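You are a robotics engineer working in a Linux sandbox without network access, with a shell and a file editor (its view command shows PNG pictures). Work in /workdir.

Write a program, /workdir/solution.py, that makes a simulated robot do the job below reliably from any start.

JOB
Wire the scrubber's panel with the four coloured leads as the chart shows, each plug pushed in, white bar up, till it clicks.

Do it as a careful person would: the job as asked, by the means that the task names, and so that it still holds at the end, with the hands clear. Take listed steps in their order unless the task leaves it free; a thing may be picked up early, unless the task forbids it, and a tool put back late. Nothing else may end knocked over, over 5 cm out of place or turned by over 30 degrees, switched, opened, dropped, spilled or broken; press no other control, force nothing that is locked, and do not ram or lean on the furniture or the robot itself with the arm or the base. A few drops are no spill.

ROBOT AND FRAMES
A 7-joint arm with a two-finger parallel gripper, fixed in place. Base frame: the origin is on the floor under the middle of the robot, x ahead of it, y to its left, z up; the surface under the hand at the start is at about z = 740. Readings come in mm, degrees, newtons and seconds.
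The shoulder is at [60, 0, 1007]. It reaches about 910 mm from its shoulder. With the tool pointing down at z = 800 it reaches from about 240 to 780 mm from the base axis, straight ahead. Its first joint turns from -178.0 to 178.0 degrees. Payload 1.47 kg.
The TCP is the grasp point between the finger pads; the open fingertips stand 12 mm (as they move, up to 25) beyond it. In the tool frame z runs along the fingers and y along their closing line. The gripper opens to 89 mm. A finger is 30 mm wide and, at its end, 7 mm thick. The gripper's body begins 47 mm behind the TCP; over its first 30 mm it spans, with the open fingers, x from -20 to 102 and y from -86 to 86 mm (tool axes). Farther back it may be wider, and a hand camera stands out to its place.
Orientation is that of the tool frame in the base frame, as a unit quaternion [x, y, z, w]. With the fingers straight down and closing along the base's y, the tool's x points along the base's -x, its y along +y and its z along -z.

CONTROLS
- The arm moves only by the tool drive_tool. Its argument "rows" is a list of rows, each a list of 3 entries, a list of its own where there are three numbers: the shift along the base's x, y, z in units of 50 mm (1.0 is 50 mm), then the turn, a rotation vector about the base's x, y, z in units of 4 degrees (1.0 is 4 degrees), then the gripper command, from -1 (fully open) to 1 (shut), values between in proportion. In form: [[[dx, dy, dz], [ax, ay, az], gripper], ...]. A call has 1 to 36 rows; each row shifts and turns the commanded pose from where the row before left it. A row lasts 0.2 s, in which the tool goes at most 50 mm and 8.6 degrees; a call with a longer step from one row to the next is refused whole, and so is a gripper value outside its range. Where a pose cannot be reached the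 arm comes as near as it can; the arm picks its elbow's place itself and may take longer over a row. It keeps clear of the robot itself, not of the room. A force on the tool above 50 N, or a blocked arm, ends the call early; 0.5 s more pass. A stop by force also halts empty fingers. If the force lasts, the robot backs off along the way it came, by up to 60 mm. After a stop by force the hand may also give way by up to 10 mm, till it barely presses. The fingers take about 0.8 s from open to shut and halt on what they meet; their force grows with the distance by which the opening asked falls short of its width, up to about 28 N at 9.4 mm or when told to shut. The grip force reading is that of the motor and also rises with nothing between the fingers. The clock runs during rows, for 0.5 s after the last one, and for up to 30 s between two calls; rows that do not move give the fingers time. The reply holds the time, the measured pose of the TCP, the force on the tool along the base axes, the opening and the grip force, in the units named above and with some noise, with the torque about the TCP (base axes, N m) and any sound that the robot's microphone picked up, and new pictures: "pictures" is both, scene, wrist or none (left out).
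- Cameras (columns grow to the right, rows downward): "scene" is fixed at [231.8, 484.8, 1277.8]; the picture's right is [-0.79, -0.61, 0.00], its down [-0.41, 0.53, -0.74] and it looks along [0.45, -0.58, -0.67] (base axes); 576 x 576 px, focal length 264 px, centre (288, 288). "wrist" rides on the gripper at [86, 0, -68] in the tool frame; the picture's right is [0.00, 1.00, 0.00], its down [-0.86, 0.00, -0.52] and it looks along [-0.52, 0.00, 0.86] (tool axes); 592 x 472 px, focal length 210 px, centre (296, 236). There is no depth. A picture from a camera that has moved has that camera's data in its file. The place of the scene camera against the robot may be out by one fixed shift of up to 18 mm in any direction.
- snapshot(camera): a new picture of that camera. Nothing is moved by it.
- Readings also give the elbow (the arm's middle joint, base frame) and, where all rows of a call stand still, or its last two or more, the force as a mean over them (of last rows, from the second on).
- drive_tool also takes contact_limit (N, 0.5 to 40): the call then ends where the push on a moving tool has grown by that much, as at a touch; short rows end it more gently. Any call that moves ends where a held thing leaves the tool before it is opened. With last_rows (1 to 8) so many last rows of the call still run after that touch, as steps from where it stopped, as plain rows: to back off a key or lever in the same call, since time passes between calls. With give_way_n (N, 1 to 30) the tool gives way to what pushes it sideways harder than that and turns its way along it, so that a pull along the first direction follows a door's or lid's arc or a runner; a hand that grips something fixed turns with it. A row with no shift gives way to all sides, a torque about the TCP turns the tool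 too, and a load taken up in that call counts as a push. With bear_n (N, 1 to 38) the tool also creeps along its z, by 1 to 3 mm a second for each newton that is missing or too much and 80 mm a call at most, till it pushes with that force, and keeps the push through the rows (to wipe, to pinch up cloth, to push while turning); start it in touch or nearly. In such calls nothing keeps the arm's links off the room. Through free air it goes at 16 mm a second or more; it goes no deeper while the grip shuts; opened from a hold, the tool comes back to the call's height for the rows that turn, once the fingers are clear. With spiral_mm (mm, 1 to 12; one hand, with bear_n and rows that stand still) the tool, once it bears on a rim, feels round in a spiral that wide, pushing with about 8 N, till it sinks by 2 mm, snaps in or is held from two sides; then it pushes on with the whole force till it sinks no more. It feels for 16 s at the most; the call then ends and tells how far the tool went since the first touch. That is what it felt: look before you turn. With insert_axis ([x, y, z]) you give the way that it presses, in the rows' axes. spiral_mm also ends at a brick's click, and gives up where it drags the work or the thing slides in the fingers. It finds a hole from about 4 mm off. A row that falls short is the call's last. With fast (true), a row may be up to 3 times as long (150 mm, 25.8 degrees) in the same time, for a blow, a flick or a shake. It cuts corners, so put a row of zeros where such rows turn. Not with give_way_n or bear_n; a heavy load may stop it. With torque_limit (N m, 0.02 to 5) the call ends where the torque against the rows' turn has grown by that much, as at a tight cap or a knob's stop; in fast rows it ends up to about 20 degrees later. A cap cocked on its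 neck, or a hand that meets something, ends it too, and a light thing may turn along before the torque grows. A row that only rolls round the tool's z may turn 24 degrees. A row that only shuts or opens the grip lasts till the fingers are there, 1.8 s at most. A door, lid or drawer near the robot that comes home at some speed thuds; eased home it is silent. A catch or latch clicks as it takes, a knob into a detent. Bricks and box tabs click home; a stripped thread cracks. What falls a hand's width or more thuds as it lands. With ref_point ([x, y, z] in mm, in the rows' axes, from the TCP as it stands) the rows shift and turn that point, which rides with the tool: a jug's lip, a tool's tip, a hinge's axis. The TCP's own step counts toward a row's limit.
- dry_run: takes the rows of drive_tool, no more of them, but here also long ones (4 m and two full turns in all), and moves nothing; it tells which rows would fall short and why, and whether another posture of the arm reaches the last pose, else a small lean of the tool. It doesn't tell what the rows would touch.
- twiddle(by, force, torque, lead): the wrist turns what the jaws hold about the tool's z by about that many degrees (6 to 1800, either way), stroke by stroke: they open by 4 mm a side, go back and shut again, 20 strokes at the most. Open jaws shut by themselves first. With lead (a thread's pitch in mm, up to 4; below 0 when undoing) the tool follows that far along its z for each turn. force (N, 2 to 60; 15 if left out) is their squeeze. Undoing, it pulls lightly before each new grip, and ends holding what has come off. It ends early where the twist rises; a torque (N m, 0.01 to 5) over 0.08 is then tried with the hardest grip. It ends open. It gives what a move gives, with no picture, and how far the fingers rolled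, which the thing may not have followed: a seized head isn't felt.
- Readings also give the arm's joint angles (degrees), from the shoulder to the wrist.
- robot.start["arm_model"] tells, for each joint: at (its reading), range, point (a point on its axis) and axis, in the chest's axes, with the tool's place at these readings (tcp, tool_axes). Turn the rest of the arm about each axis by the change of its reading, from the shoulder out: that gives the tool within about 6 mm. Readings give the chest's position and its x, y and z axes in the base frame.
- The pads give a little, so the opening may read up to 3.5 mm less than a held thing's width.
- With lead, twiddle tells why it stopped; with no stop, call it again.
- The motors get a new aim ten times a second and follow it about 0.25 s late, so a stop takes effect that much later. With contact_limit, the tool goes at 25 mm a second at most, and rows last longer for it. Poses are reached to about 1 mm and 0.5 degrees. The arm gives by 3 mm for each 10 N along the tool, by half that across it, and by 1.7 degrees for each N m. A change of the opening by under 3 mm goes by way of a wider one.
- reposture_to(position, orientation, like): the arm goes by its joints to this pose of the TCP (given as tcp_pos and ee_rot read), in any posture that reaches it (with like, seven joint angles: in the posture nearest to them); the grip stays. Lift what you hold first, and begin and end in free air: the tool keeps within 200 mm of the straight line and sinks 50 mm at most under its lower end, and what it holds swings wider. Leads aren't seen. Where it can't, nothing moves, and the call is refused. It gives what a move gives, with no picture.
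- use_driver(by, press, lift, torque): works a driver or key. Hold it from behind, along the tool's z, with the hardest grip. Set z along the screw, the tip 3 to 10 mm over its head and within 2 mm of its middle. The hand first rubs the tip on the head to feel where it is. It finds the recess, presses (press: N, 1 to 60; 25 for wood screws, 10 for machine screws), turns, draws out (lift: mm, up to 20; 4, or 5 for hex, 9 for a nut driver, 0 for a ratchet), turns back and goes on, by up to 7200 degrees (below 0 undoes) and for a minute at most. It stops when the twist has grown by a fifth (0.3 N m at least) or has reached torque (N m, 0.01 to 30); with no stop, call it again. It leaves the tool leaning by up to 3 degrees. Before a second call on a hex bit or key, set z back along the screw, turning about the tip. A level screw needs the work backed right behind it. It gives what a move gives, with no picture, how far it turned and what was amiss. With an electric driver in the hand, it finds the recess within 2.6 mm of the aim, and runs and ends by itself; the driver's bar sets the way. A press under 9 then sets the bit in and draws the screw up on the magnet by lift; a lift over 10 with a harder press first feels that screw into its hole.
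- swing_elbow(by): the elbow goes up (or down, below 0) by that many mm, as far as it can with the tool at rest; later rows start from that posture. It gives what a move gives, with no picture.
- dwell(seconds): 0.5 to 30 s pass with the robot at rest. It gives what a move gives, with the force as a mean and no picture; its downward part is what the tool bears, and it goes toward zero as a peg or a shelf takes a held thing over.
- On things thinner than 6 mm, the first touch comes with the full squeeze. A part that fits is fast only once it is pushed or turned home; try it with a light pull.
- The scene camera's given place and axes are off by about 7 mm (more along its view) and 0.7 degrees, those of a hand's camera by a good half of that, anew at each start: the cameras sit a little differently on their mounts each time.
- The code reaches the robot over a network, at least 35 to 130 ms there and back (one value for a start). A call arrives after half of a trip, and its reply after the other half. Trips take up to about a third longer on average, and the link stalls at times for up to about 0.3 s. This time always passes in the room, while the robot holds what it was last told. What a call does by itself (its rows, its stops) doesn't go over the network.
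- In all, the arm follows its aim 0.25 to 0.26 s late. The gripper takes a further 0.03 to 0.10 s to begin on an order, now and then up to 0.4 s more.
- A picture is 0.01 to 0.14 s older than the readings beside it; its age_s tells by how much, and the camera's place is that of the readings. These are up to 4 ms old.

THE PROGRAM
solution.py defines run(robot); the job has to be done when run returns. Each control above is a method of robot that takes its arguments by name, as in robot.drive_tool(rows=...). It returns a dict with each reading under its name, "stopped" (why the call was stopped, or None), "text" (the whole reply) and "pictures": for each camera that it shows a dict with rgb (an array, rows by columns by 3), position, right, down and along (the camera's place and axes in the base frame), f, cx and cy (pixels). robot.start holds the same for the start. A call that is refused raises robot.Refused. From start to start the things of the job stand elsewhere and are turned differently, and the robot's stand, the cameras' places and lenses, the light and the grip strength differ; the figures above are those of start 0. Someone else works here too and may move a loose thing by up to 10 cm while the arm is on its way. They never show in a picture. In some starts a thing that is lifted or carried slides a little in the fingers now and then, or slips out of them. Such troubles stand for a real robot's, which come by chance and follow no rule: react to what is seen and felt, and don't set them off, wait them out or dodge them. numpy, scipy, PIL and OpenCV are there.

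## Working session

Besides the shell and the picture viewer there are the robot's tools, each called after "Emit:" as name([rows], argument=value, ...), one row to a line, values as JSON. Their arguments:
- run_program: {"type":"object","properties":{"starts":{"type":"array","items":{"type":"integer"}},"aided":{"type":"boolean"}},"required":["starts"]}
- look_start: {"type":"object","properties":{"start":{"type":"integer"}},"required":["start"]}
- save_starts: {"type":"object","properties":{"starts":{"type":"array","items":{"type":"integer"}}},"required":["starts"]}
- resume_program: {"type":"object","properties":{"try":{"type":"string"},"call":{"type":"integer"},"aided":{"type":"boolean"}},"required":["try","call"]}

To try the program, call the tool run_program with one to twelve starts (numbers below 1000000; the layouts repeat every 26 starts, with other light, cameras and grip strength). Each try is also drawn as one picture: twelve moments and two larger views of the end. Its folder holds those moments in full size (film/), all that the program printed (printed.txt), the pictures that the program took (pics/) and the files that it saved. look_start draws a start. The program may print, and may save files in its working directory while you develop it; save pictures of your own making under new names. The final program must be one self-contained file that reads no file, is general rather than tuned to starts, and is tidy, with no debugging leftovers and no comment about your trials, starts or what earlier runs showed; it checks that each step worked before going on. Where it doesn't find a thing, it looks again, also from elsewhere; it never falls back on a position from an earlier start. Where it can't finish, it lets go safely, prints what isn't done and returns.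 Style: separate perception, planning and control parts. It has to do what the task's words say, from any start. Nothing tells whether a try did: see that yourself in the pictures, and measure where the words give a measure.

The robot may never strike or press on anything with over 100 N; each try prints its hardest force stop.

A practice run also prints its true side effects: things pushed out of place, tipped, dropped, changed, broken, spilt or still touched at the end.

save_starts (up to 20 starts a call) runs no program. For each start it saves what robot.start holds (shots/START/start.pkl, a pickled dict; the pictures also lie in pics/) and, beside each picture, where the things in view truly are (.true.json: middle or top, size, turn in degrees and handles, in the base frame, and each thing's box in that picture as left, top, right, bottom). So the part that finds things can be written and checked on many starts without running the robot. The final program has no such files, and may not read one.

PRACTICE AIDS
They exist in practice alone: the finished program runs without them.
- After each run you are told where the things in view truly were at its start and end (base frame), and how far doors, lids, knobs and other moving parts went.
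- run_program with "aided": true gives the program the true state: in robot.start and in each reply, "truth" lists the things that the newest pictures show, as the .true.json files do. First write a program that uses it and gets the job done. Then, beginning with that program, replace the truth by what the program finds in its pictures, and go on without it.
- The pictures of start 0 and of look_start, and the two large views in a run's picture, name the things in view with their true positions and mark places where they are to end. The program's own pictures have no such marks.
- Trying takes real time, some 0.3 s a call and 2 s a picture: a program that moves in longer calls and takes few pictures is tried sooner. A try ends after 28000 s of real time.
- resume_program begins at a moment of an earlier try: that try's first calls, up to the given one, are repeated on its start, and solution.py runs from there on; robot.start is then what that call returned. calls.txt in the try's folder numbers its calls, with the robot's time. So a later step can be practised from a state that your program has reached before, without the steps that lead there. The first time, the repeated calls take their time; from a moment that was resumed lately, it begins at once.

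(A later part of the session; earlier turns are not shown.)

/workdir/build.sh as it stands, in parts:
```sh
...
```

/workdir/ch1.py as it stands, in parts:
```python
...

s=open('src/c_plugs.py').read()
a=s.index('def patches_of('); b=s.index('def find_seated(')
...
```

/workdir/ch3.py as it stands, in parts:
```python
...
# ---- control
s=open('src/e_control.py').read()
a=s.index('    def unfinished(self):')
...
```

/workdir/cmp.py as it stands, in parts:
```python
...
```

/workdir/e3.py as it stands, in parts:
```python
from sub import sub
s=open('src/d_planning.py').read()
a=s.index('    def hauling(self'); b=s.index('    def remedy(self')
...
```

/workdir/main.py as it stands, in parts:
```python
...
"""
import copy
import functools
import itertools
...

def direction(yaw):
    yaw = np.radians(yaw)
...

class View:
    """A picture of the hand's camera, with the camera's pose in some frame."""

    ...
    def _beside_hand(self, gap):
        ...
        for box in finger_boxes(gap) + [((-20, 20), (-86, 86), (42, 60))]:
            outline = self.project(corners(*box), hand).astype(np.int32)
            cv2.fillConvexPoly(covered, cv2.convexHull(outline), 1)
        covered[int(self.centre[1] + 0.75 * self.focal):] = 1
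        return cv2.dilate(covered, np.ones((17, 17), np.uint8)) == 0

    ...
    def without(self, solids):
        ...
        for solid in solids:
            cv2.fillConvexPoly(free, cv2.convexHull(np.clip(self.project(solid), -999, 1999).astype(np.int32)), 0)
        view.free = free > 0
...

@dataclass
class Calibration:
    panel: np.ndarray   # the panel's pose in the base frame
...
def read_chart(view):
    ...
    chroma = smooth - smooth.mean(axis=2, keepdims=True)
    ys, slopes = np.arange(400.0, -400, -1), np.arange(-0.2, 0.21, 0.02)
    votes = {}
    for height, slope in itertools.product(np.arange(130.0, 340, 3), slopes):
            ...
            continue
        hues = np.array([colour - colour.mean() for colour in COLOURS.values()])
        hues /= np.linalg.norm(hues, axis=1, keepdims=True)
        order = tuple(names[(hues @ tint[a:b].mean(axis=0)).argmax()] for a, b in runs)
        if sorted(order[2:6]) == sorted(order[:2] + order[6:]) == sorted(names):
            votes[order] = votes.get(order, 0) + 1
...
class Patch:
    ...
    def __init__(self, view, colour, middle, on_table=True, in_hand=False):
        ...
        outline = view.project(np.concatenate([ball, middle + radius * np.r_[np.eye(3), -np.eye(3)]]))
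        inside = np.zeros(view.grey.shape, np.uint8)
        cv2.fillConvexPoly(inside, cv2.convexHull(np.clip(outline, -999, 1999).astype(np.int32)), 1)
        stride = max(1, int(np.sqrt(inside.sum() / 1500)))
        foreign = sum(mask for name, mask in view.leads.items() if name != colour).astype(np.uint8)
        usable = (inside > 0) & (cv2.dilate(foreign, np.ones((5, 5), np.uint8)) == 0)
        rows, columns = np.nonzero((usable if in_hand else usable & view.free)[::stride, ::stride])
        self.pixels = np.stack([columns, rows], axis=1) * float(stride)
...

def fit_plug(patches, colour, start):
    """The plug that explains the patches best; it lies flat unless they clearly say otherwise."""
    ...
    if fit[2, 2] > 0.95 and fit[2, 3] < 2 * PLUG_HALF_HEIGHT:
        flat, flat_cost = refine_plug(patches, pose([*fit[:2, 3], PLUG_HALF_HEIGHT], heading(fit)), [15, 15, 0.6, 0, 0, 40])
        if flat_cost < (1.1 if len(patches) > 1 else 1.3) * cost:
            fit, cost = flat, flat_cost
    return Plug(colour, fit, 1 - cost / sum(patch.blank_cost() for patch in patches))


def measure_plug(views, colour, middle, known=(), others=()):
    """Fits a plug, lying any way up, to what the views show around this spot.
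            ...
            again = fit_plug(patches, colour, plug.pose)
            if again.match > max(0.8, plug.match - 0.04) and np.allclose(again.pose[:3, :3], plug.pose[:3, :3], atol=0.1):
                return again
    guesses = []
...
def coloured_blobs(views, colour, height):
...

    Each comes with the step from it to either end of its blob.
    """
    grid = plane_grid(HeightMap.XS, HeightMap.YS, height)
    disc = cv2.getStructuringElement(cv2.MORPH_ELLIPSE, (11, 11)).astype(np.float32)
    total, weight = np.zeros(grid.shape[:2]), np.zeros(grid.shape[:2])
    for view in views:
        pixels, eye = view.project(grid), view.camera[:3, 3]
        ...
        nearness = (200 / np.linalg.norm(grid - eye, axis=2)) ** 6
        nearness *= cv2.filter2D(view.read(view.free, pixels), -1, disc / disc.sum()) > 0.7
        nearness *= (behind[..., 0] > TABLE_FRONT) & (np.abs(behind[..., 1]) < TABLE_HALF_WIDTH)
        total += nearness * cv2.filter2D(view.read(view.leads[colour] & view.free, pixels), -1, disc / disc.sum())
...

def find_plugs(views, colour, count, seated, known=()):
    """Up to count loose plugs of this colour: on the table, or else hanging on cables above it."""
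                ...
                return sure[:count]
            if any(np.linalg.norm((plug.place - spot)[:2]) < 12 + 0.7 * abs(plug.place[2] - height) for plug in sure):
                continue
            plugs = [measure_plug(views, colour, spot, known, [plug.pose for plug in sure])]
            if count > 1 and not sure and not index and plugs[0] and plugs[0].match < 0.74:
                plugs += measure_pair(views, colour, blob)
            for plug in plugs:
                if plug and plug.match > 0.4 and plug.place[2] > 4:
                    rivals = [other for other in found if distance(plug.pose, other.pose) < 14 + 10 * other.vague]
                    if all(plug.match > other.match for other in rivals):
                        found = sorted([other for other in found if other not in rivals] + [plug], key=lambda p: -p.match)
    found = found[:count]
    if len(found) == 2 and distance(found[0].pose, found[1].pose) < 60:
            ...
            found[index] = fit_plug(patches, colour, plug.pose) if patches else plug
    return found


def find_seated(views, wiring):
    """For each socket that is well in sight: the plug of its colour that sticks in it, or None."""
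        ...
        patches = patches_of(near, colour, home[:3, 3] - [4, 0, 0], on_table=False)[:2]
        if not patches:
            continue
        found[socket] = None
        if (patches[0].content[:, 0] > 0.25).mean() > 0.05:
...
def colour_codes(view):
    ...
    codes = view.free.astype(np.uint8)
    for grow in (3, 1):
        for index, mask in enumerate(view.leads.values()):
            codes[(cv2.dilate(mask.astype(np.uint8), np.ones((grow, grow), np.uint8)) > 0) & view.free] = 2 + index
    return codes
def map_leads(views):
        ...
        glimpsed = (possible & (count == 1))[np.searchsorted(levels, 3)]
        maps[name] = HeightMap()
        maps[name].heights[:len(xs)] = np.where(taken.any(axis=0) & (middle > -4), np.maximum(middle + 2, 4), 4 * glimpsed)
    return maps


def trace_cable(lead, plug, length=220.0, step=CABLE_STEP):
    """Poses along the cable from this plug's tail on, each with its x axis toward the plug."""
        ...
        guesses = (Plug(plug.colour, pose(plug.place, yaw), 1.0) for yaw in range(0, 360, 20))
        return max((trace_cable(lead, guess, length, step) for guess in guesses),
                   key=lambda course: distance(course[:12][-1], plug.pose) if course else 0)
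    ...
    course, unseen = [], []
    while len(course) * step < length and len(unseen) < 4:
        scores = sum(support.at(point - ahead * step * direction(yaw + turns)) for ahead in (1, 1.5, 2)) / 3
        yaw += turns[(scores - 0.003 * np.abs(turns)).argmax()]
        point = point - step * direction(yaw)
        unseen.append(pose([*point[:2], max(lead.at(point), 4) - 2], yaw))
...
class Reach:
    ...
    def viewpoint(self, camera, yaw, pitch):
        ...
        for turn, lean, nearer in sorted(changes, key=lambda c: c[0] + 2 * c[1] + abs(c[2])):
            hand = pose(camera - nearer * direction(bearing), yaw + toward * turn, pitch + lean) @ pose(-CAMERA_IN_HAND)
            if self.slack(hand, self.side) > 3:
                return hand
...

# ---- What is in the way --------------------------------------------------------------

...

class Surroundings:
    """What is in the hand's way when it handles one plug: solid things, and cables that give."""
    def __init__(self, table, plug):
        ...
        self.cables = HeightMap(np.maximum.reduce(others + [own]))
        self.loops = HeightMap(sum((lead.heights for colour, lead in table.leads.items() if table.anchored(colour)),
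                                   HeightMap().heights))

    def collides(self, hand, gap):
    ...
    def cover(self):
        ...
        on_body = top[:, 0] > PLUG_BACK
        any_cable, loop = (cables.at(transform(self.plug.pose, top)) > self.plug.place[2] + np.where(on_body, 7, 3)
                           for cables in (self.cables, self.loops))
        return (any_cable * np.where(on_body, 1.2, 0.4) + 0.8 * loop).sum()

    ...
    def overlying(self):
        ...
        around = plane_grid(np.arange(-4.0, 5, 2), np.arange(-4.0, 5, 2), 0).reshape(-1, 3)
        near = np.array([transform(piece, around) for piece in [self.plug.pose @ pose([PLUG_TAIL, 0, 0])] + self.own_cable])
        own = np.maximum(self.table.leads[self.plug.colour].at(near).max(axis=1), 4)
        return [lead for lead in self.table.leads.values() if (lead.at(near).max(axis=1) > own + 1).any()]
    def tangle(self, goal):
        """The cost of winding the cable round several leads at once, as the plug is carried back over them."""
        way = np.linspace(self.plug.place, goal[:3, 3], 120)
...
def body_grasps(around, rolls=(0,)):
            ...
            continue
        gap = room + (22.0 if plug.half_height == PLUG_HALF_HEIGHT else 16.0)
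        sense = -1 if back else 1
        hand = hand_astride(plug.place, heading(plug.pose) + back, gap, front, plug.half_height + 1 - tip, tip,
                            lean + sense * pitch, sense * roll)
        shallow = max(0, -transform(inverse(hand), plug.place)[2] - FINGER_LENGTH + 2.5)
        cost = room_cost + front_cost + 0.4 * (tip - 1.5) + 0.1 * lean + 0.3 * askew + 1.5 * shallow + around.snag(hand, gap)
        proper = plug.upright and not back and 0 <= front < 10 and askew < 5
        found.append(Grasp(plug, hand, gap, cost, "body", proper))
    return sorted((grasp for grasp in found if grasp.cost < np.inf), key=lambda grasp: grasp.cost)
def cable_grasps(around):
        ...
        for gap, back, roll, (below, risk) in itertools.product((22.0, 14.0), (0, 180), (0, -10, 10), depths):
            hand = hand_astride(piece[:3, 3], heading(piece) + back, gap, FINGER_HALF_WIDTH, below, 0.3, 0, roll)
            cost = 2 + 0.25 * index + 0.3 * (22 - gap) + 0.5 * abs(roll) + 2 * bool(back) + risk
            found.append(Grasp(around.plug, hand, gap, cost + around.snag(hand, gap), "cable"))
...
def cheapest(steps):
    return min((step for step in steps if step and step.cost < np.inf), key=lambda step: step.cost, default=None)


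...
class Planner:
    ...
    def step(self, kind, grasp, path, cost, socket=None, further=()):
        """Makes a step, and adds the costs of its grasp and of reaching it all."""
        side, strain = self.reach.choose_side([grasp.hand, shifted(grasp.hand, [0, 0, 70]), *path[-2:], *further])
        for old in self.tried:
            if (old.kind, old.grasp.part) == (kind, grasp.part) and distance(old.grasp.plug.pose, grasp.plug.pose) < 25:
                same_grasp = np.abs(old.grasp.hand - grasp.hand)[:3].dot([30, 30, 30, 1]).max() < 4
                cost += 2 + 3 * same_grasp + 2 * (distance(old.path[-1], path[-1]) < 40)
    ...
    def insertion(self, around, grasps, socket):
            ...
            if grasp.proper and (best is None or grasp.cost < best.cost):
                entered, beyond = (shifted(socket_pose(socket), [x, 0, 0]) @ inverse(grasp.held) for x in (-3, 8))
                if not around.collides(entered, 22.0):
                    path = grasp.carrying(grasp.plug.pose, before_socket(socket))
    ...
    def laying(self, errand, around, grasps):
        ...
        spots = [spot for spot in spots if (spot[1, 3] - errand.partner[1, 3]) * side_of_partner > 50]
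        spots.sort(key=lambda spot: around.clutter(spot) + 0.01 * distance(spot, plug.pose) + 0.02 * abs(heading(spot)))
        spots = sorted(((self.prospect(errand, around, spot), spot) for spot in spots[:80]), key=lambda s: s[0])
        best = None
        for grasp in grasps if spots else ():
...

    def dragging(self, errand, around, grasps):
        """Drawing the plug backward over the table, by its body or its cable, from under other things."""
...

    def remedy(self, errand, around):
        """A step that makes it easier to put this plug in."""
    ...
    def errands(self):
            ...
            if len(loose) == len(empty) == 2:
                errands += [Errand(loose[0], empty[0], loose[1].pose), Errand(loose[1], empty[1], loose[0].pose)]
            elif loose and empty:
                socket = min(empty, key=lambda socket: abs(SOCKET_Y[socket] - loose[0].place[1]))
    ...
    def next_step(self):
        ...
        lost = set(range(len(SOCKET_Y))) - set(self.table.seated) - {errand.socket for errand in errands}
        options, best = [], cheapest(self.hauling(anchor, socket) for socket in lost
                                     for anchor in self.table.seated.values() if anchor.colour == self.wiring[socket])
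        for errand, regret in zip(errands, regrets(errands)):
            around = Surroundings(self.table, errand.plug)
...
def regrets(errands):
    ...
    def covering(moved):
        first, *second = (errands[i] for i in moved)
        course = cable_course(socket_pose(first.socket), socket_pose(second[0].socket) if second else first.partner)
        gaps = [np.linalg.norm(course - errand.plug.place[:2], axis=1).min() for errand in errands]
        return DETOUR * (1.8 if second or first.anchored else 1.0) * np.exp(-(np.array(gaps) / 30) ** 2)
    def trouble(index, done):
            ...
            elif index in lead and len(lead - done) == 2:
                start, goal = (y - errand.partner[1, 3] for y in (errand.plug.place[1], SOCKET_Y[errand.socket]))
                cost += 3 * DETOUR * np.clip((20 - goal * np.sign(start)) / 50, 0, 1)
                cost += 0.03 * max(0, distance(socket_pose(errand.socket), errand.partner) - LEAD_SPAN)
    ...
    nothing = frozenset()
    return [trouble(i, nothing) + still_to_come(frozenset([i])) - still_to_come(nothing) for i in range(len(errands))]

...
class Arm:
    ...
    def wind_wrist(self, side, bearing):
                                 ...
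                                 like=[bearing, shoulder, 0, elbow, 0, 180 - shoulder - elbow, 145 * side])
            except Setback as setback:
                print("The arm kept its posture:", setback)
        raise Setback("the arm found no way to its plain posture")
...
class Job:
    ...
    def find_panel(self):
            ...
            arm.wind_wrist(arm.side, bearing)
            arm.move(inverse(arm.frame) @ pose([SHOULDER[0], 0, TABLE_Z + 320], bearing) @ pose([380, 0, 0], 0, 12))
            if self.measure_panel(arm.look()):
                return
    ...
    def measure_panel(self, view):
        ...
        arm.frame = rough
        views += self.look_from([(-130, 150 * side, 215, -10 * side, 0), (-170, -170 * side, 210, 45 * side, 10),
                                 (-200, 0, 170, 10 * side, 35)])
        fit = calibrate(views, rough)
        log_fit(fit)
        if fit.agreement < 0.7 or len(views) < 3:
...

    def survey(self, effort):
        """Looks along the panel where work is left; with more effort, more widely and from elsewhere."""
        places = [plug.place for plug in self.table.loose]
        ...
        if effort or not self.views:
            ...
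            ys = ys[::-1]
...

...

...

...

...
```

```bash
cd /workdir && cp -r src src_v8pre && cp main.py main_pre.py && cat > ed.py <<'E'
from sub import sub
# ---- a
sub('a','import copy\n','import contextlib\nimport copy\n')
# ---- b
sub('b','''class View:
''','''def fill_hull(mask, pixels, value):
    """Sets the mask to this value all over the convex hull of these pixels."""
    return cv2.fillConvexPoly(mask, cv2.convexHull(np.clip(pixels, -999, 1999).astype(np.int32)), value)


def grown(mask, size):
    return cv2.dilate(mask.astype(np.uint8), np.ones((size, size), np.uint8)) > 0


class View:
''')
sub('b','''            outline = self.project(corners(*box), hand).astype(np.int32)
            cv2.fillConvexPoly(covered, cv2.convexHull(outline), 1)
''','''            fill_hull(covered, self.project(corners(*box), hand), 1)
''')
sub('b','''        return cv2.dilate(covered, np.ones((17, 17), np.uint8)) == 0''','''        return ~grown(covered, 17)''')
sub('b','''            cv2.fillConvexPoly(free, cv2.convexHull(np.clip(self.project(solid), -999, 1999).astype(np.int32)), 0)''',
'''            fill_hull(free, self.project(solid), 0)''')
sub('b','''    ys, slopes = np.arange(400.0, -400, -1), np.arange(-0.2, 0.21, 0.02)
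''','''    hues = np.array([colour - colour.mean() for colour in COLOURS.values()])
    hues /= np.linalg.norm(hues, axis=1, keepdims=True)
    ys, slopes = np.arange(400.0, -400, -1), np.arange(-0.2, 0.21, 0.02)
''')
sub('b','''        hues = np.array([colour - colour.mean() for colour in COLOURS.values()])
        hues /= np.linalg.norm(hues, axis=1, keepdims=True)
        order =''','''        order =''')
# ---- c
sub('c','''        inside = np.zeros(view.grey.shape, np.uint8)
        cv2.fillConvexPoly(inside, cv2.convexHull(np.clip(outline, -999, 1999).astype(np.int32)), 1)
''','''        inside = fill_hull(np.zeros(view.grey.shape, np.uint8), outline, 1) > 0
''')
sub('c','''        foreign = sum(mask for name, mask in view.leads.items() if name != colour).astype(np.uint8)
        usable = (inside > 0) & (cv2.dilate(foreign, np.ones((5, 5), np.uint8)) == 0)
''','''        usable = inside & ~grown(sum(mask for name, mask in view.leads.items() if name != colour), 5)
''')
sub('c','''        flat, flat_cost = refine_plug(patches, pose([*fit[:2, 3], PLUG_HALF_HEIGHT], heading(fit)), [15, 15, 0.6, 0, 0, 40])
''','''        lying = pose([*fit[:2, 3], PLUG_HALF_HEIGHT], heading(fit))
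        flat, flat_cost = refine_plug(patches, lying, [15, 15, 0.6, 0, 0, 40])
''')
sub('c','''    return Plug(colour, fit, 1 - cost / sum(patch.blank_cost() for patch in patches))


def measure_plug''','''    return Plug(colour, fit, match_of(patches, cost))


def measure_plug''')
sub('c','''def fit_plug(patches''','''def match_of(patches, cost):
    return 1 - cost / max(sum(patch.blank_cost() for patch in patches), 1e-6)


def fit_plug(patches''')
sub('c','''            if again.match > max(0.8, plug.match - 0.04) and np.allclose(again.pose[:3, :3], plug.pose[:3, :3], atol=0.1):
''','''            unturned = np.allclose(again.pose[:3, :3], plug.pose[:3, :3], atol=0.1)
            if unturned and again.match > max(0.8, plug.match - 0.04):
''')
sub('c','''    Each comes with the step from it to either end of its blob.
''','''    Each comes with the points of the blob around it.
''')
sub('c','''    disc = cv2.getStructuringElement(cv2.MORPH_ELLIPSE, (11, 11)).astype(np.float32)
''','''    disc = cv2.getStructuringElement(cv2.MORPH_ELLIPSE, (11, 11)).astype(np.float32)
    disc /= disc.sum()
''')
sub('c','-1, disc / disc.sum()) > 0.7','-1, disc) > 0.7')
sub('c','-1, disc / disc.sum())\n','-1, disc)\n')
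sub('c','''def find_plugs(views''','''def with_candidate(found, plug):
    """These plugs and a new one, the clearest first; of two at one place, only the clearer stays."""
    rivals = [other for other in found if distance(plug.pose, other.pose) < 14 + 10 * other.vague]
    if plug.match <= 0.4 or plug.place[2] <= 4 or any(other.match >= plug.match for other in rivals):
        return found
    return sorted([other for other in found if other not in rivals] + [plug], key=lambda one: -one.match)


def find_plugs(views''')
sub('c','''            if any(np.linalg.norm((plug.place - spot)[:2]) < 12 + 0.7 * abs(plug.place[2] - height) for plug in sure):
                continue
''','''            offsets = [plug.place - spot for plug in sure]
            if any(np.hypot(x, y) < 12 + 0.7 * abs(z) for x, y, z in offsets):
                continue
''')
sub('c','''            for plug in plugs:
                if plug and plug.match > 0.4 and plug.place[2] > 4:
                    rivals = [other for other in found if distance(plug.pose, other.pose) < 14 + 10 * other.vague]
                    if all(plug.match > other.match for other in rivals):
                        found = sorted([other for other in found if other not in rivals] + [plug], key=lambda p: -p.match)
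''','''            for plug in filter(None, plugs):
                found = with_candidate(found, plug)
''')
sub('c','''def find_seated(views, wiring):''','''def measure_seated(patches, colour, home):
    """The plug that sticks in a socket, home or a little short of it; None if there is none."""
    if (patches[0].content[:, 0] > 0.25).mean() <= 0.05:
        return None
    starts = [shifted(home, [x, 0, 0]) for x in (0, -8)]
    fits = [refine_plug(patches, start, [10, 0.5, 0.2, 0, 2, 0], pivot=18) for start in starts]
    fit, cost = min(fits, key=lambda fit: fit[1])
    plug = Plug(colour, fit, match_of(patches, cost))
    x, y, z = plug.place - home[:3, 3]
    log("      socket", SOCKET_Y.index(home[1, 3]), np.round([x, y, z], 1), round(plug.pitch, 1), "match", round(plug.match, 2), len(patches))
    in_line = -13 < x < 4 and max(abs(y), abs(z)) < 4
    return plug if in_line and plug.match > 0.6 + 0.018 * max(0, -x - 2) else None


def find_seated(views, wiring):''')
s=open('src/c_plugs.py').read()
a=s.index('        if not patches:\n            continue\n        found[socket] = None'); b=s.index('    return found\n\n\ndef measure_held')
s=s[:a]+'        if patches:\n            found[socket] = measure_seated(patches, colour, home)\n'+s[b:]
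open('src/c_plugs.py','w').write(s)
sub('c','''            codes[(cv2.dilate(mask.astype(np.uint8), np.ones((grow, grow), np.uint8)) > 0) & view.free] = 2 + index''',
'''            codes[grown(mask, size) & view.free] = 2 + index''')
sub('c','for grow in (3, 1):','for size in (3, 1):')
sub('c','''        maps[name] = HeightMap()
        maps[name].heights[:len(xs)] = np.where(taken.any(axis=0) & (middle > -4), np.maximum(middle + 2, 4), 4 * glimpsed)
''','''        measured = taken.any(axis=0) & (middle > -4)
        maps[name] = HeightMap()
        maps[name].heights[:len(xs)] = np.where(measured, np.maximum(middle + 2, 4), 4 * glimpsed)
''')
sub('c','length=220.0, step=CABLE_STEP):','length=220.0):')
sub('c','trace_cable(lead, guess, length, step)','trace_cable(lead, guess, length)')
sub('c','''    while len(course) * step < length and len(unseen) < 4:
        scores = sum(support.at(point - ahead * step * direction(yaw + turns)) for ahead in (1, 1.5, 2)) / 3
''','''    while len(course) * CABLE_STEP < length and len(unseen) < 4:
        steps = CABLE_STEP * direction(yaw + turns)
        scores = sum(support.at(point - ahead * steps) for ahead in (1, 1.5, 2)) / 3
''')
sub('c','point = point - step * direction(yaw)','point = point - CABLE_STEP * direction(yaw)')
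# ---- d
sub('d','''            hand = pose(camera - nearer * direction(bearing), yaw + toward * turn, pitch + lean) @ pose(-CAMERA_IN_HAND)
''','''            eye = pose(camera - nearer * direction(bearing), yaw + toward * turn, pitch + lean)
            hand = eye @ pose(-CAMERA_IN_HAND)
''')
sub('d','''        self.loops = HeightMap(sum((lead.heights for colour, lead in table.leads.items() if table.anchored(colour)),
                                   HeightMap().heights))
''','''        loops = [lead.heights for colour, lead in table.leads.items() if table.anchored(colour)]
        self.loops = HeightMap(sum(loops, HeightMap().heights))
''')
sub('d','''        any_cable, loop = (cables.at(transform(self.plug.pose, top)) > self.plug.place[2] + np.where(on_body, 7, 3)
                           for cables in (self.cables, self.loops))
''','''        points, surface = transform(self.plug.pose, top), self.plug.place[2] + np.where(on_body, 7, 3)
        any_cable, loop = self.cables.at(points) > surface, self.loops.at(points) > surface
''')
sub('d','''        near = np.array([transform(piece, around) for piece in [self.plug.pose @ pose([PLUG_TAIL, 0, 0])] + self.own_cable])
''','''        pieces = [self.plug.pose @ pose([PLUG_TAIL, 0, 0])] + self.own_cable
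        near = np.array([transform(piece, around) for piece in pieces])
''')
sub('d','''        """The cost of winding the cable round several leads at once, as the plug is carried back over them."""''',
'''        """The cost of winding the cable round several leads, as the plug is carried back over them."""''')
sub('d','''        gap = room + (22.0 if plug.half_height == PLUG_HALF_HEIGHT else 16.0)
''','''        gap = room + plug.width + (plug.half_height == PLUG_HALF_HEIGHT)
''')
sub('d','''        hand = hand_astride(plug.place, heading(plug.pose) + back, gap, front, plug.half_height + 1 - tip, tip,
                            lean + sense * pitch, sense * roll)
''','''        hand = hand_astride(plug.place, heading(plug.pose) + back, gap, front, plug.half_height + 1 - tip,
                            tip, lean + sense * pitch, sense * roll)
''')
sub('d','''        cost = room_cost + front_cost + 0.4 * (tip - 1.5) + 0.1 * lean + 0.3 * askew + 1.5 * shallow + around.snag(hand, gap)
''','''        cost = room_cost + front_cost + 0.4 * (tip - 1.5) + 0.1 * lean + 0.3 * askew + 1.5 * shallow
''')
sub('d','''        found.append(Grasp(plug, hand, gap, cost, "body", proper))''','''        found.append(Grasp(plug, hand, gap, cost + around.snag(hand, gap), "body", proper))''')
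sub('d','''            hand = hand_astride(piece[:3, 3], heading(piece) + back, gap, FINGER_HALF_WIDTH, below, 0.3, 0, roll)
''','''            yaw = heading(piece) + back
            hand = hand_astride(piece[:3, 3], yaw, gap, FINGER_HALF_WIDTH, below, 0.3, roll=roll)
''')
sub('d','''    return min((step for step in steps if step and step.cost < np.inf), key=lambda step: step.cost, default=None)
''','''    possible = [step for step in steps if step and step.cost < np.inf]
    return min(possible, key=lambda step: step.cost, default=None)
''')
sub('d','''        side, strain = self.reach.choose_side([grasp.hand, shifted(grasp.hand, [0, 0, 70]), *path[-2:], *further])
        for old in self.tried:
            if (old.kind, old.grasp.part) == (kind, grasp.part) and distance(old.grasp.plug.pose, grasp.plug.pose) < 25:
''','''        above = shifted(grasp.hand, [0, 0, 70])
        side, strain = self.reach.choose_side([grasp.hand, above, *path[-2:], *further])
        for old in self.tried:
            same_plug = distance(old.grasp.plug.pose, grasp.plug.pose) < 25
            if same_plug and (old.kind, old.grasp.part) == (kind, grasp.part):
''')
sub('d','''                entered, beyond = (shifted(socket_pose(socket), [x, 0, 0]) @ inverse(grasp.held) for x in (-3, 8))
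''','''                home = socket_pose(socket) @ inverse(grasp.held)
                entered, beyond = shifted(home, [-3, 0, 0]), shifted(home, [8, 0, 0])
''')
sub('d','''        spots.sort(key=lambda spot: around.clutter(spot) + 0.01 * distance(spot, plug.pose) + 0.02 * abs(heading(spot)))
''','''        spots.sort(key=lambda spot: around.clutter(spot) + 0.01 * distance(spot, plug.pose)
                   + 0.02 * abs(heading(spot)))
''')
s=open('src/d_planning.py').read()
a=s.index('    def dragging(self'); b=s.index('    def remedy(self')
s=s[:a]+'''    def drag(self, around, grasp, way, length, outlook):
        """Drawing a grasp so far this way; None if the plug would not follow as planned.

        A long pull, or one on the cable far from the plug, has to go along the cable.
        """
        chord = (grasp.hand - grasp.plug.pose)[:3, 3]
        lengthwise = grasp.part == "cable" and chord @ way >= 0.88 * np.linalg.norm(chord)
        if not lengthwise and (length > 120 or np.linalg.norm(chord) > STIFF_LENGTH):
            return None
        sweep = [shifted(grasp.hand, back * way + [0, 0, 5]) for back in range(0, length + 1, 15)]
        snags = sum(around.snag(hand, 22.0 if grasp.part == "body" else 5.0) for hand in sweep[1:])
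        cost = outlook + 0.15 * snags + 2 * DETOUR * around.hooks(sweep[1:]) + 0.5 * brink(sweep[-1])
        hanging = max(0, transform(grasp.hand, hand_underside(grasp.gap)[0])[:, 2].min() - 8)
        return self.step("drag", grasp, [sweep[0], sweep[-1], shifted(sweep[-1], [0, 0, -4 - hanging])], cost)

    def dragging(self, errand, around, grasps):
        """Drawing the plug backward over the table, by its body or its cable, from under other things."""
        plug = errand.plug
        grasps = [grasp for grasp in grasps if self.reach.choose_side([grasp.hand])[1] < np.inf]
        grasps.sort(key=lambda grasp: grasp.cost)
        far = [grasp for grasp in grasps[8:] if distance(grasp.hand, plug.pose) > STIFF_LENGTH]
        yaw = heading(around.own_cable[0] if plug.vague and around.own_cable else plug.pose)
        steps = []
        for turn, length in itertools.product(range(-90, 91, 30), (45, 75, 105, 150)) if grasps else ():
            way = -direction(yaw + turn)
            spot = pose([*(plug.place + length * way)[:2], PLUG_HALF_HEIGHT], yaw)
            outlook = self.prospect(errand, around, spot) + 0.02 * abs(turn) + 0.01 * length
            steps += [self.drag(around, grasp, way, length, outlook) for grasp in grasps[:8] + far[:3]]
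        return cheapest(steps)

    def hauling(self, anchor, socket):
        """Fetching a plug that hangs over the table's edge, by the cable from its seated partner.

        The plug is lifted and lands before its socket; the hand draws back as it lays the cable down.
        """
        course = trace_cable(self.table.leads[anchor.colour], anchor, 300)
        course = [piece for piece in course if TABLE_FRONT + 5 < piece[0, 3] < TABLE_FRONT + 30]
        if not course:
            return None
        end = Plug(anchor.colour, course[-1] @ pose([PLUG_TAIL, 0, 0], 180), 1.0)
        inward = 0.3 * (anchor.place - end.place)
        raised = shifted(end.pose, [inward[0], inward[1], HAUL_Z - end.place[2]])
        toward = np.sign(SOCKET_Y[socket] - anchor.place[1])
        swing = ((-200, 105, HAUL_Z, 0.5), (-100, 185, HAUL_Z, 1), (-215, 130, 14, 1), (-215, 130, 4, 1))
        grasps, steps = cable_grasps(Surroundings(self.table, end)), []
        for grasp, turn in itertools.product(grasps[:12], (100, 80, 60)):
            pieces = [pose([x, anchor.place[1] + toward * y, z], 180 - toward * turn * share)
                      for x, y, z, share in swing]
            path = [piece @ inverse(grasp.held) for piece in [raised] + pieces]
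            steps.append(self.step("haul", grasp, path, 0.1 * (100 - turn)))
        return cheapest(steps)

'''+s[b:]
open('src/d_planning.py','w').write(s)
sub('d','''                errands += [Errand(loose[0], empty[0], loose[1].pose), Errand(loose[1], empty[1], loose[0].pose)]
''','''                errands += [Errand(loose[end], empty[end], loose[1 - end].pose) for end in (0, 1)]
''')
sub('d','''        options, best = [], cheapest(self.hauling(anchor, socket) for socket in lost
                                     for anchor in self.table.seated.values() if anchor.colour == self.wiring[socket])
''','''        best = cheapest(self.hauling(anchor, socket) for socket in lost
                        for anchor in self.table.seated.values() if anchor.colour == self.wiring[socket])
        options = []
''')
sub('d','''        course = cable_course(socket_pose(first.socket), socket_pose(second[0].socket) if second else first.partner)
''','''        other_end = socket_pose(second[0].socket) if second else first.partner
        course = cable_course(socket_pose(first.socket), other_end)
''')
sub('d','''                start, goal = (y - errand.partner[1, 3] for y in (errand.plug.place[1], SOCKET_Y[errand.socket]))
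''','''                start, goal = np.array([errand.plug.place[1], SOCKET_Y[errand.socket]]) - errand.partner[1, 3]
''')
sub('d','''    return [trouble(i, nothing) + still_to_come(frozenset([i])) - still_to_come(nothing) for i in range(len(errands))]''',
'''    least = still_to_come(nothing)
    return [trouble(i, nothing) + still_to_come(frozenset([i])) - least for i in range(len(errands))]''')
# ---- e
sub('e','''            arm.move(inverse(arm.frame) @ pose([SHOULDER[0], 0, TABLE_Z + 320], bearing) @ pose([380, 0, 0], 0, 12))
''','''            lookout = pose([SHOULDER[0], 0, TABLE_Z + 320], bearing) @ pose([380, 0, 0], pitch=12)
            arm.move(inverse(arm.frame) @ lookout)
''')
sub('e','''        views += self.look_from([(-130, 150 * side, 215, -10 * side, 0), (-170, -170 * side, 210, 45 * side, 10),
                                 (-200, 0, 170, 10 * side, 35)])
''','''        views += self.look_from([(-130, 150 * side, 215, -10 * side, 0),
                                 (-170, -170 * side, 210, 45 * side, 10),
                                 (-200, 0, 170, 10 * side, 35)])
''')
s=open('src/e_control.py').read()
a=s.index('    def survey(self'); b=s.index('    # ---- Handling')
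s=s[:a]+'''    def survey(self, effort):
        """Looks along the panel and notes all plugs and cables.

        After the sound of a plug coming out, no plug counts as home until it has been pressed again.
        """
        popped, self.arm.pops = self.arm.pops, 0
        if popped:
            self.home = set()
        viewpoints = survey_viewpoints(self.table, effort, not self.views, popped)
        if abs(self.arm.hand[1, 3] - viewpoints[0][1]) > abs(self.arm.hand[1, 3] - viewpoints[-1][1]):
            viewpoints.reverse()
        views = self.look_from(viewpoints)
        if len(views) < 2:
            raise Setback("the table could not be looked over")
        self.views, self.table = views, read_table(views, self.wiring, self.table)
        self.home &= {socket for socket in self.table.seated if not self.stands_out(socket)}
        log_table(self)

    def stands_out(self, socket):
        """Whether this plug is seen to be short of home; once all are in, a little behind the rest counts."""
        depths = {socket: plug.place[0] + PLUG_FRONT for socket, plug in self.table.seated.items()}
        if len(depths) == len(SOCKET_Y) and self.planner.presses(socket) < 2:
            return depths[socket] < max(-4, np.median(list(depths.values())) - 0.9)
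        return depths[socket] < -4

'''+s[b:]
open('src/e_control.py','w').write(s)
# table moves to perception
s=open('src/d_planning.py').read()
a=s.index('@dataclass\nclass Table:'); b=s.index('class Surroundings:')
table=s[a:b]; s=s[:a]+s[b:]
s=s.replace('''# ---- What is in the way ---''','''def survey_viewpoints(table, effort, first, all_sockets):
    """Places for the camera (x, y, z, yaw, pitch) along the part of the panel where work is left.

    With more effort they are spread more widely, and lie elsewhere.
    """
    places = [plug.place for plug in table.loose]
    ys = [y for socket, y in enumerate(SOCKET_Y) if socket not in table.seated] + [y for _, y, _ in places]
    if effort or first:
        ys = [side * (340 + 50 * min(effort, 3)) for side in (-1, 1)]
    ends = [SOCKET_Y[0], SOCKET_Y[-1]] if all_sockets or not ys else [min(ys) - 40, max(ys) + 40]
    low, high = min(ys + ends), max(ys + ends)
    count = max(3, int(np.ceil((high - low) / 170)) + 1)
    xs, z = ((-220, -120), 240) if effort < 2 else (((-90, -180), 200), ((-200, -300), 260))[effort % 2]
    viewpoints = []
    for index, y in enumerate((low + high) / 2 + np.linspace(-0.5, 0.5, count) * max(high - low, 220)):
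        nearest = min((place[0] for place in places if abs(place[1] - y) < 200), default=0)
        x = xs[(index + effort) % 2]
        viewpoints.append((min(x, nearest + 10 - 0.7 * (max(xs) - x)), y, z, 0, 0))
    return viewpoints


# ---- What is in the way ---''')
open('src/d_planning.py','w').write(s)
open('src/c_plugs.py','a').write('\n\n'+table+'''def read_table(views, wiring, before):
    """What these views show; a socket that is not in sight stays as it was before."""
    seated = {socket: plug for socket, plug in {**before.seated, **find_seated(views, wiring)}.items() if plug}
    loose = []
    for colour in COLOURS:
        count = sum(wanted == colour and socket not in seated for socket, wanted in enumerate(wiring))
        loose += find_plugs(views, colour, count, seated, before.loose) if count else []
    return Table(map_leads(views), loose, seated)
''')
sub('e','''        match = 1 - cost / patch.blank_cost()
''','''        match = match_of([patch], cost)
''')
sub('e','''        new = fit_plug([patch] + patches_of(self.views, old.colour, old.place, others=others)[:2], old.colour, alone).pose
        change = pose(new[:3, 3] * [1, 1, 0], heading(new)) @ inverse(pose(old.place * [1, 1, 0], heading(old.pose)))
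''','''        earlier = patches_of(self.views, old.colour, old.place, others=others)[:2]
        new = fit_plug([patch] + earlier, old.colour, alone)
        change = footprint(new.pose) @ inverse(footprint(old.pose))
''')
sub('a','''def direction(yaw):''','''def footprint(frame):
    """The level pose on the table under this one."""
    return pose([frame[0, 3], frame[1, 3], 0], heading(frame))


def direction(yaw):''')
sub('e','''                self.set_down(grasp, self.planner.putting_down(replace(grasp, plug=step.grasp.plug), arm.hand @ grasp.held))
''','''                path = self.planner.putting_down(replace(grasp, plug=step.grasp.plug), arm.hand @ grasp.held)
                self.set_down(grasp, path)
''')
sub('e','''        arm.move(clear, shifted(clear, [-8, 0, max(0, SAFE_Z - 50 - clear[2, 3])]), stride=20)
''','''        up = shifted(clear, [-8, 0, max(0, SAFE_Z - 50 - clear[2, 3])])
        with contextlib.suppress(Setback):      # a move may end just where the plug leaves the fingers
            return arm.move(clear, up, stride=20)
        arm.move(up, stride=20)
''')
sub('e','''            except Setback as setback:
                print("Setback:", setback)''','''            except (Setback, ValueError) as setback:
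                print("Setback:", setback)''')
E
python ed.py && sh final.sh && python3 lint.py && sh build.sh
```

```text
1960 final.py
long function draw 37
```

```bash
cd /workdir && export OMP_NUM_THREADS=1; (python dec.py d2a.pkl %0 & python dec.py d2b.pkl %1; wait); python cmp.py d1 d2; python off.py 026_start31 0 6 13 | grep -E "was|now|STEP" | cut -c1-120
```

```text
423
  was red [-67.7  48.4   8.4] yaw 11.6 pitch 0.0 roll 0.0 match 0.87
  was red [-87.9 150.4   8.3] yaw 12.0 pitch 0.0 roll 0.0 match 0.85
  was yellow [-170.1 -271.4    8.5] yaw 7.0 pitch 0.0 roll 0.0 match 0.86
  was yellow [-182.3 -168.2    8.7] yaw 7.1 pitch 0.0 roll 0.0 match 0.84
  was green [ -99.4 -123.4    8.5] yaw 37.2 pitch 0.0 roll 0.0 match 0.88
  was green [-162.1  -40.5    8.2] yaw 37.4 pitch 0.0 roll 0.0 match 0.87
  was blue [-75.7 346.    7.7] yaw 27.8 pitch 0.0 roll 0.0 match 0.87
  was blue [-27.8 253.4   7.9] yaw 27.7 pitch 0.0 roll 0.0 match 0.83
  now red [-67.7  48.4   8.4] yaw 11.6 pitch 0.0 roll 0.0 match 0.87
  now red [-87.9 150.4   8.3] yaw 12.0 pitch 0.0 roll 0.0 match 0.85
  now yellow [-170.1 -271.4    8.5] yaw 7.0 pitch 0.0 roll 0.0 match 0.86
  now yellow [-182.3 -168.2    8.7] yaw 7.1 pitch 0.0 roll 0.0 match 0.84
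  now green [ -99.4 -123.4    8.5] yaw 37.2 pitch 0.0 roll 0.0 match 0.88
  now green [-162.1  -40.5    8.2] yaw 37.4 pitch 0.0 roll 0.0 match 0.87
  now blue [-75.7 346.    7.7] yaw 27.8 pitch 0.0 roll 0.0 match 0.87
  now blue [-27.8 253.4   7.9] yaw 27.7 pitch 0.0 roll 0.0 match 0.83
STEP insert red body -> 0 side -1 gap 36.0 cost 0.0/0.5 hand [-93. 149.  26.] [12.  0.  0.] to [-39. 290.  57.] t 0
  was red [ -7.8 200.1   7.7] yaw 12.7 pitch 0.0 roll 0.0 match 0.76
  was yellow [-159.8 -204.9    8.4] yaw -71.2 pitch 0.0 roll 0.0 match 0.82
  was green [-131.    71.3   11.7] yaw 87.0 pitch -18.1 roll 3.7 match 0.81
  now red [ -7.8 200.1   7.7] yaw 12.7 pitch 0.0 roll 0.0 match 0.76
  now yellow [-159.8 -204.9    8.4] yaw -71.2 pitch 0.0 roll 0.0 match 0.82
  now green [-131.    71.3   11.7] yaw 87.0 pitch -18.1 roll 3.7 match 0.81
STEP lay yellow body -> None side -1 gap 36.0 cost 0.0/17.9 hand [-162. -200.   26.] [-71.   0.   0.] to [ -75. -189.   
  was red [-95.4  87.6  11.8] yaw 60.0 pitch -14.1 roll 3.3 match 0.84
  now red [-95.4  87.6  11.8] yaw 60.0 pitch -14.1 roll 3.3 match 0.84
STEP drag red cable -> None side 1 gap 22.0 cost 8.0/27.1 hand [-169.  -53.   25.] [80.  0.  0.] to [-234.  -15.   26.] 
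```

```bash
cd /workdir && python - <<'E'
from sub import sub
sub('d','        gap = room + plug.width + (plug.half_height == PLUG_HALF_HEIGHT)\n','        gap = plug.width + room\n')
sub('d','rooms = ((14, 0), (9, 1), (5, 4))','rooms = ((15, 0), (10, 1), (6, 4))')
E
sh build.sh && cp main.py solution.py && cp -r src src_v8
```

```text
(no output)
```

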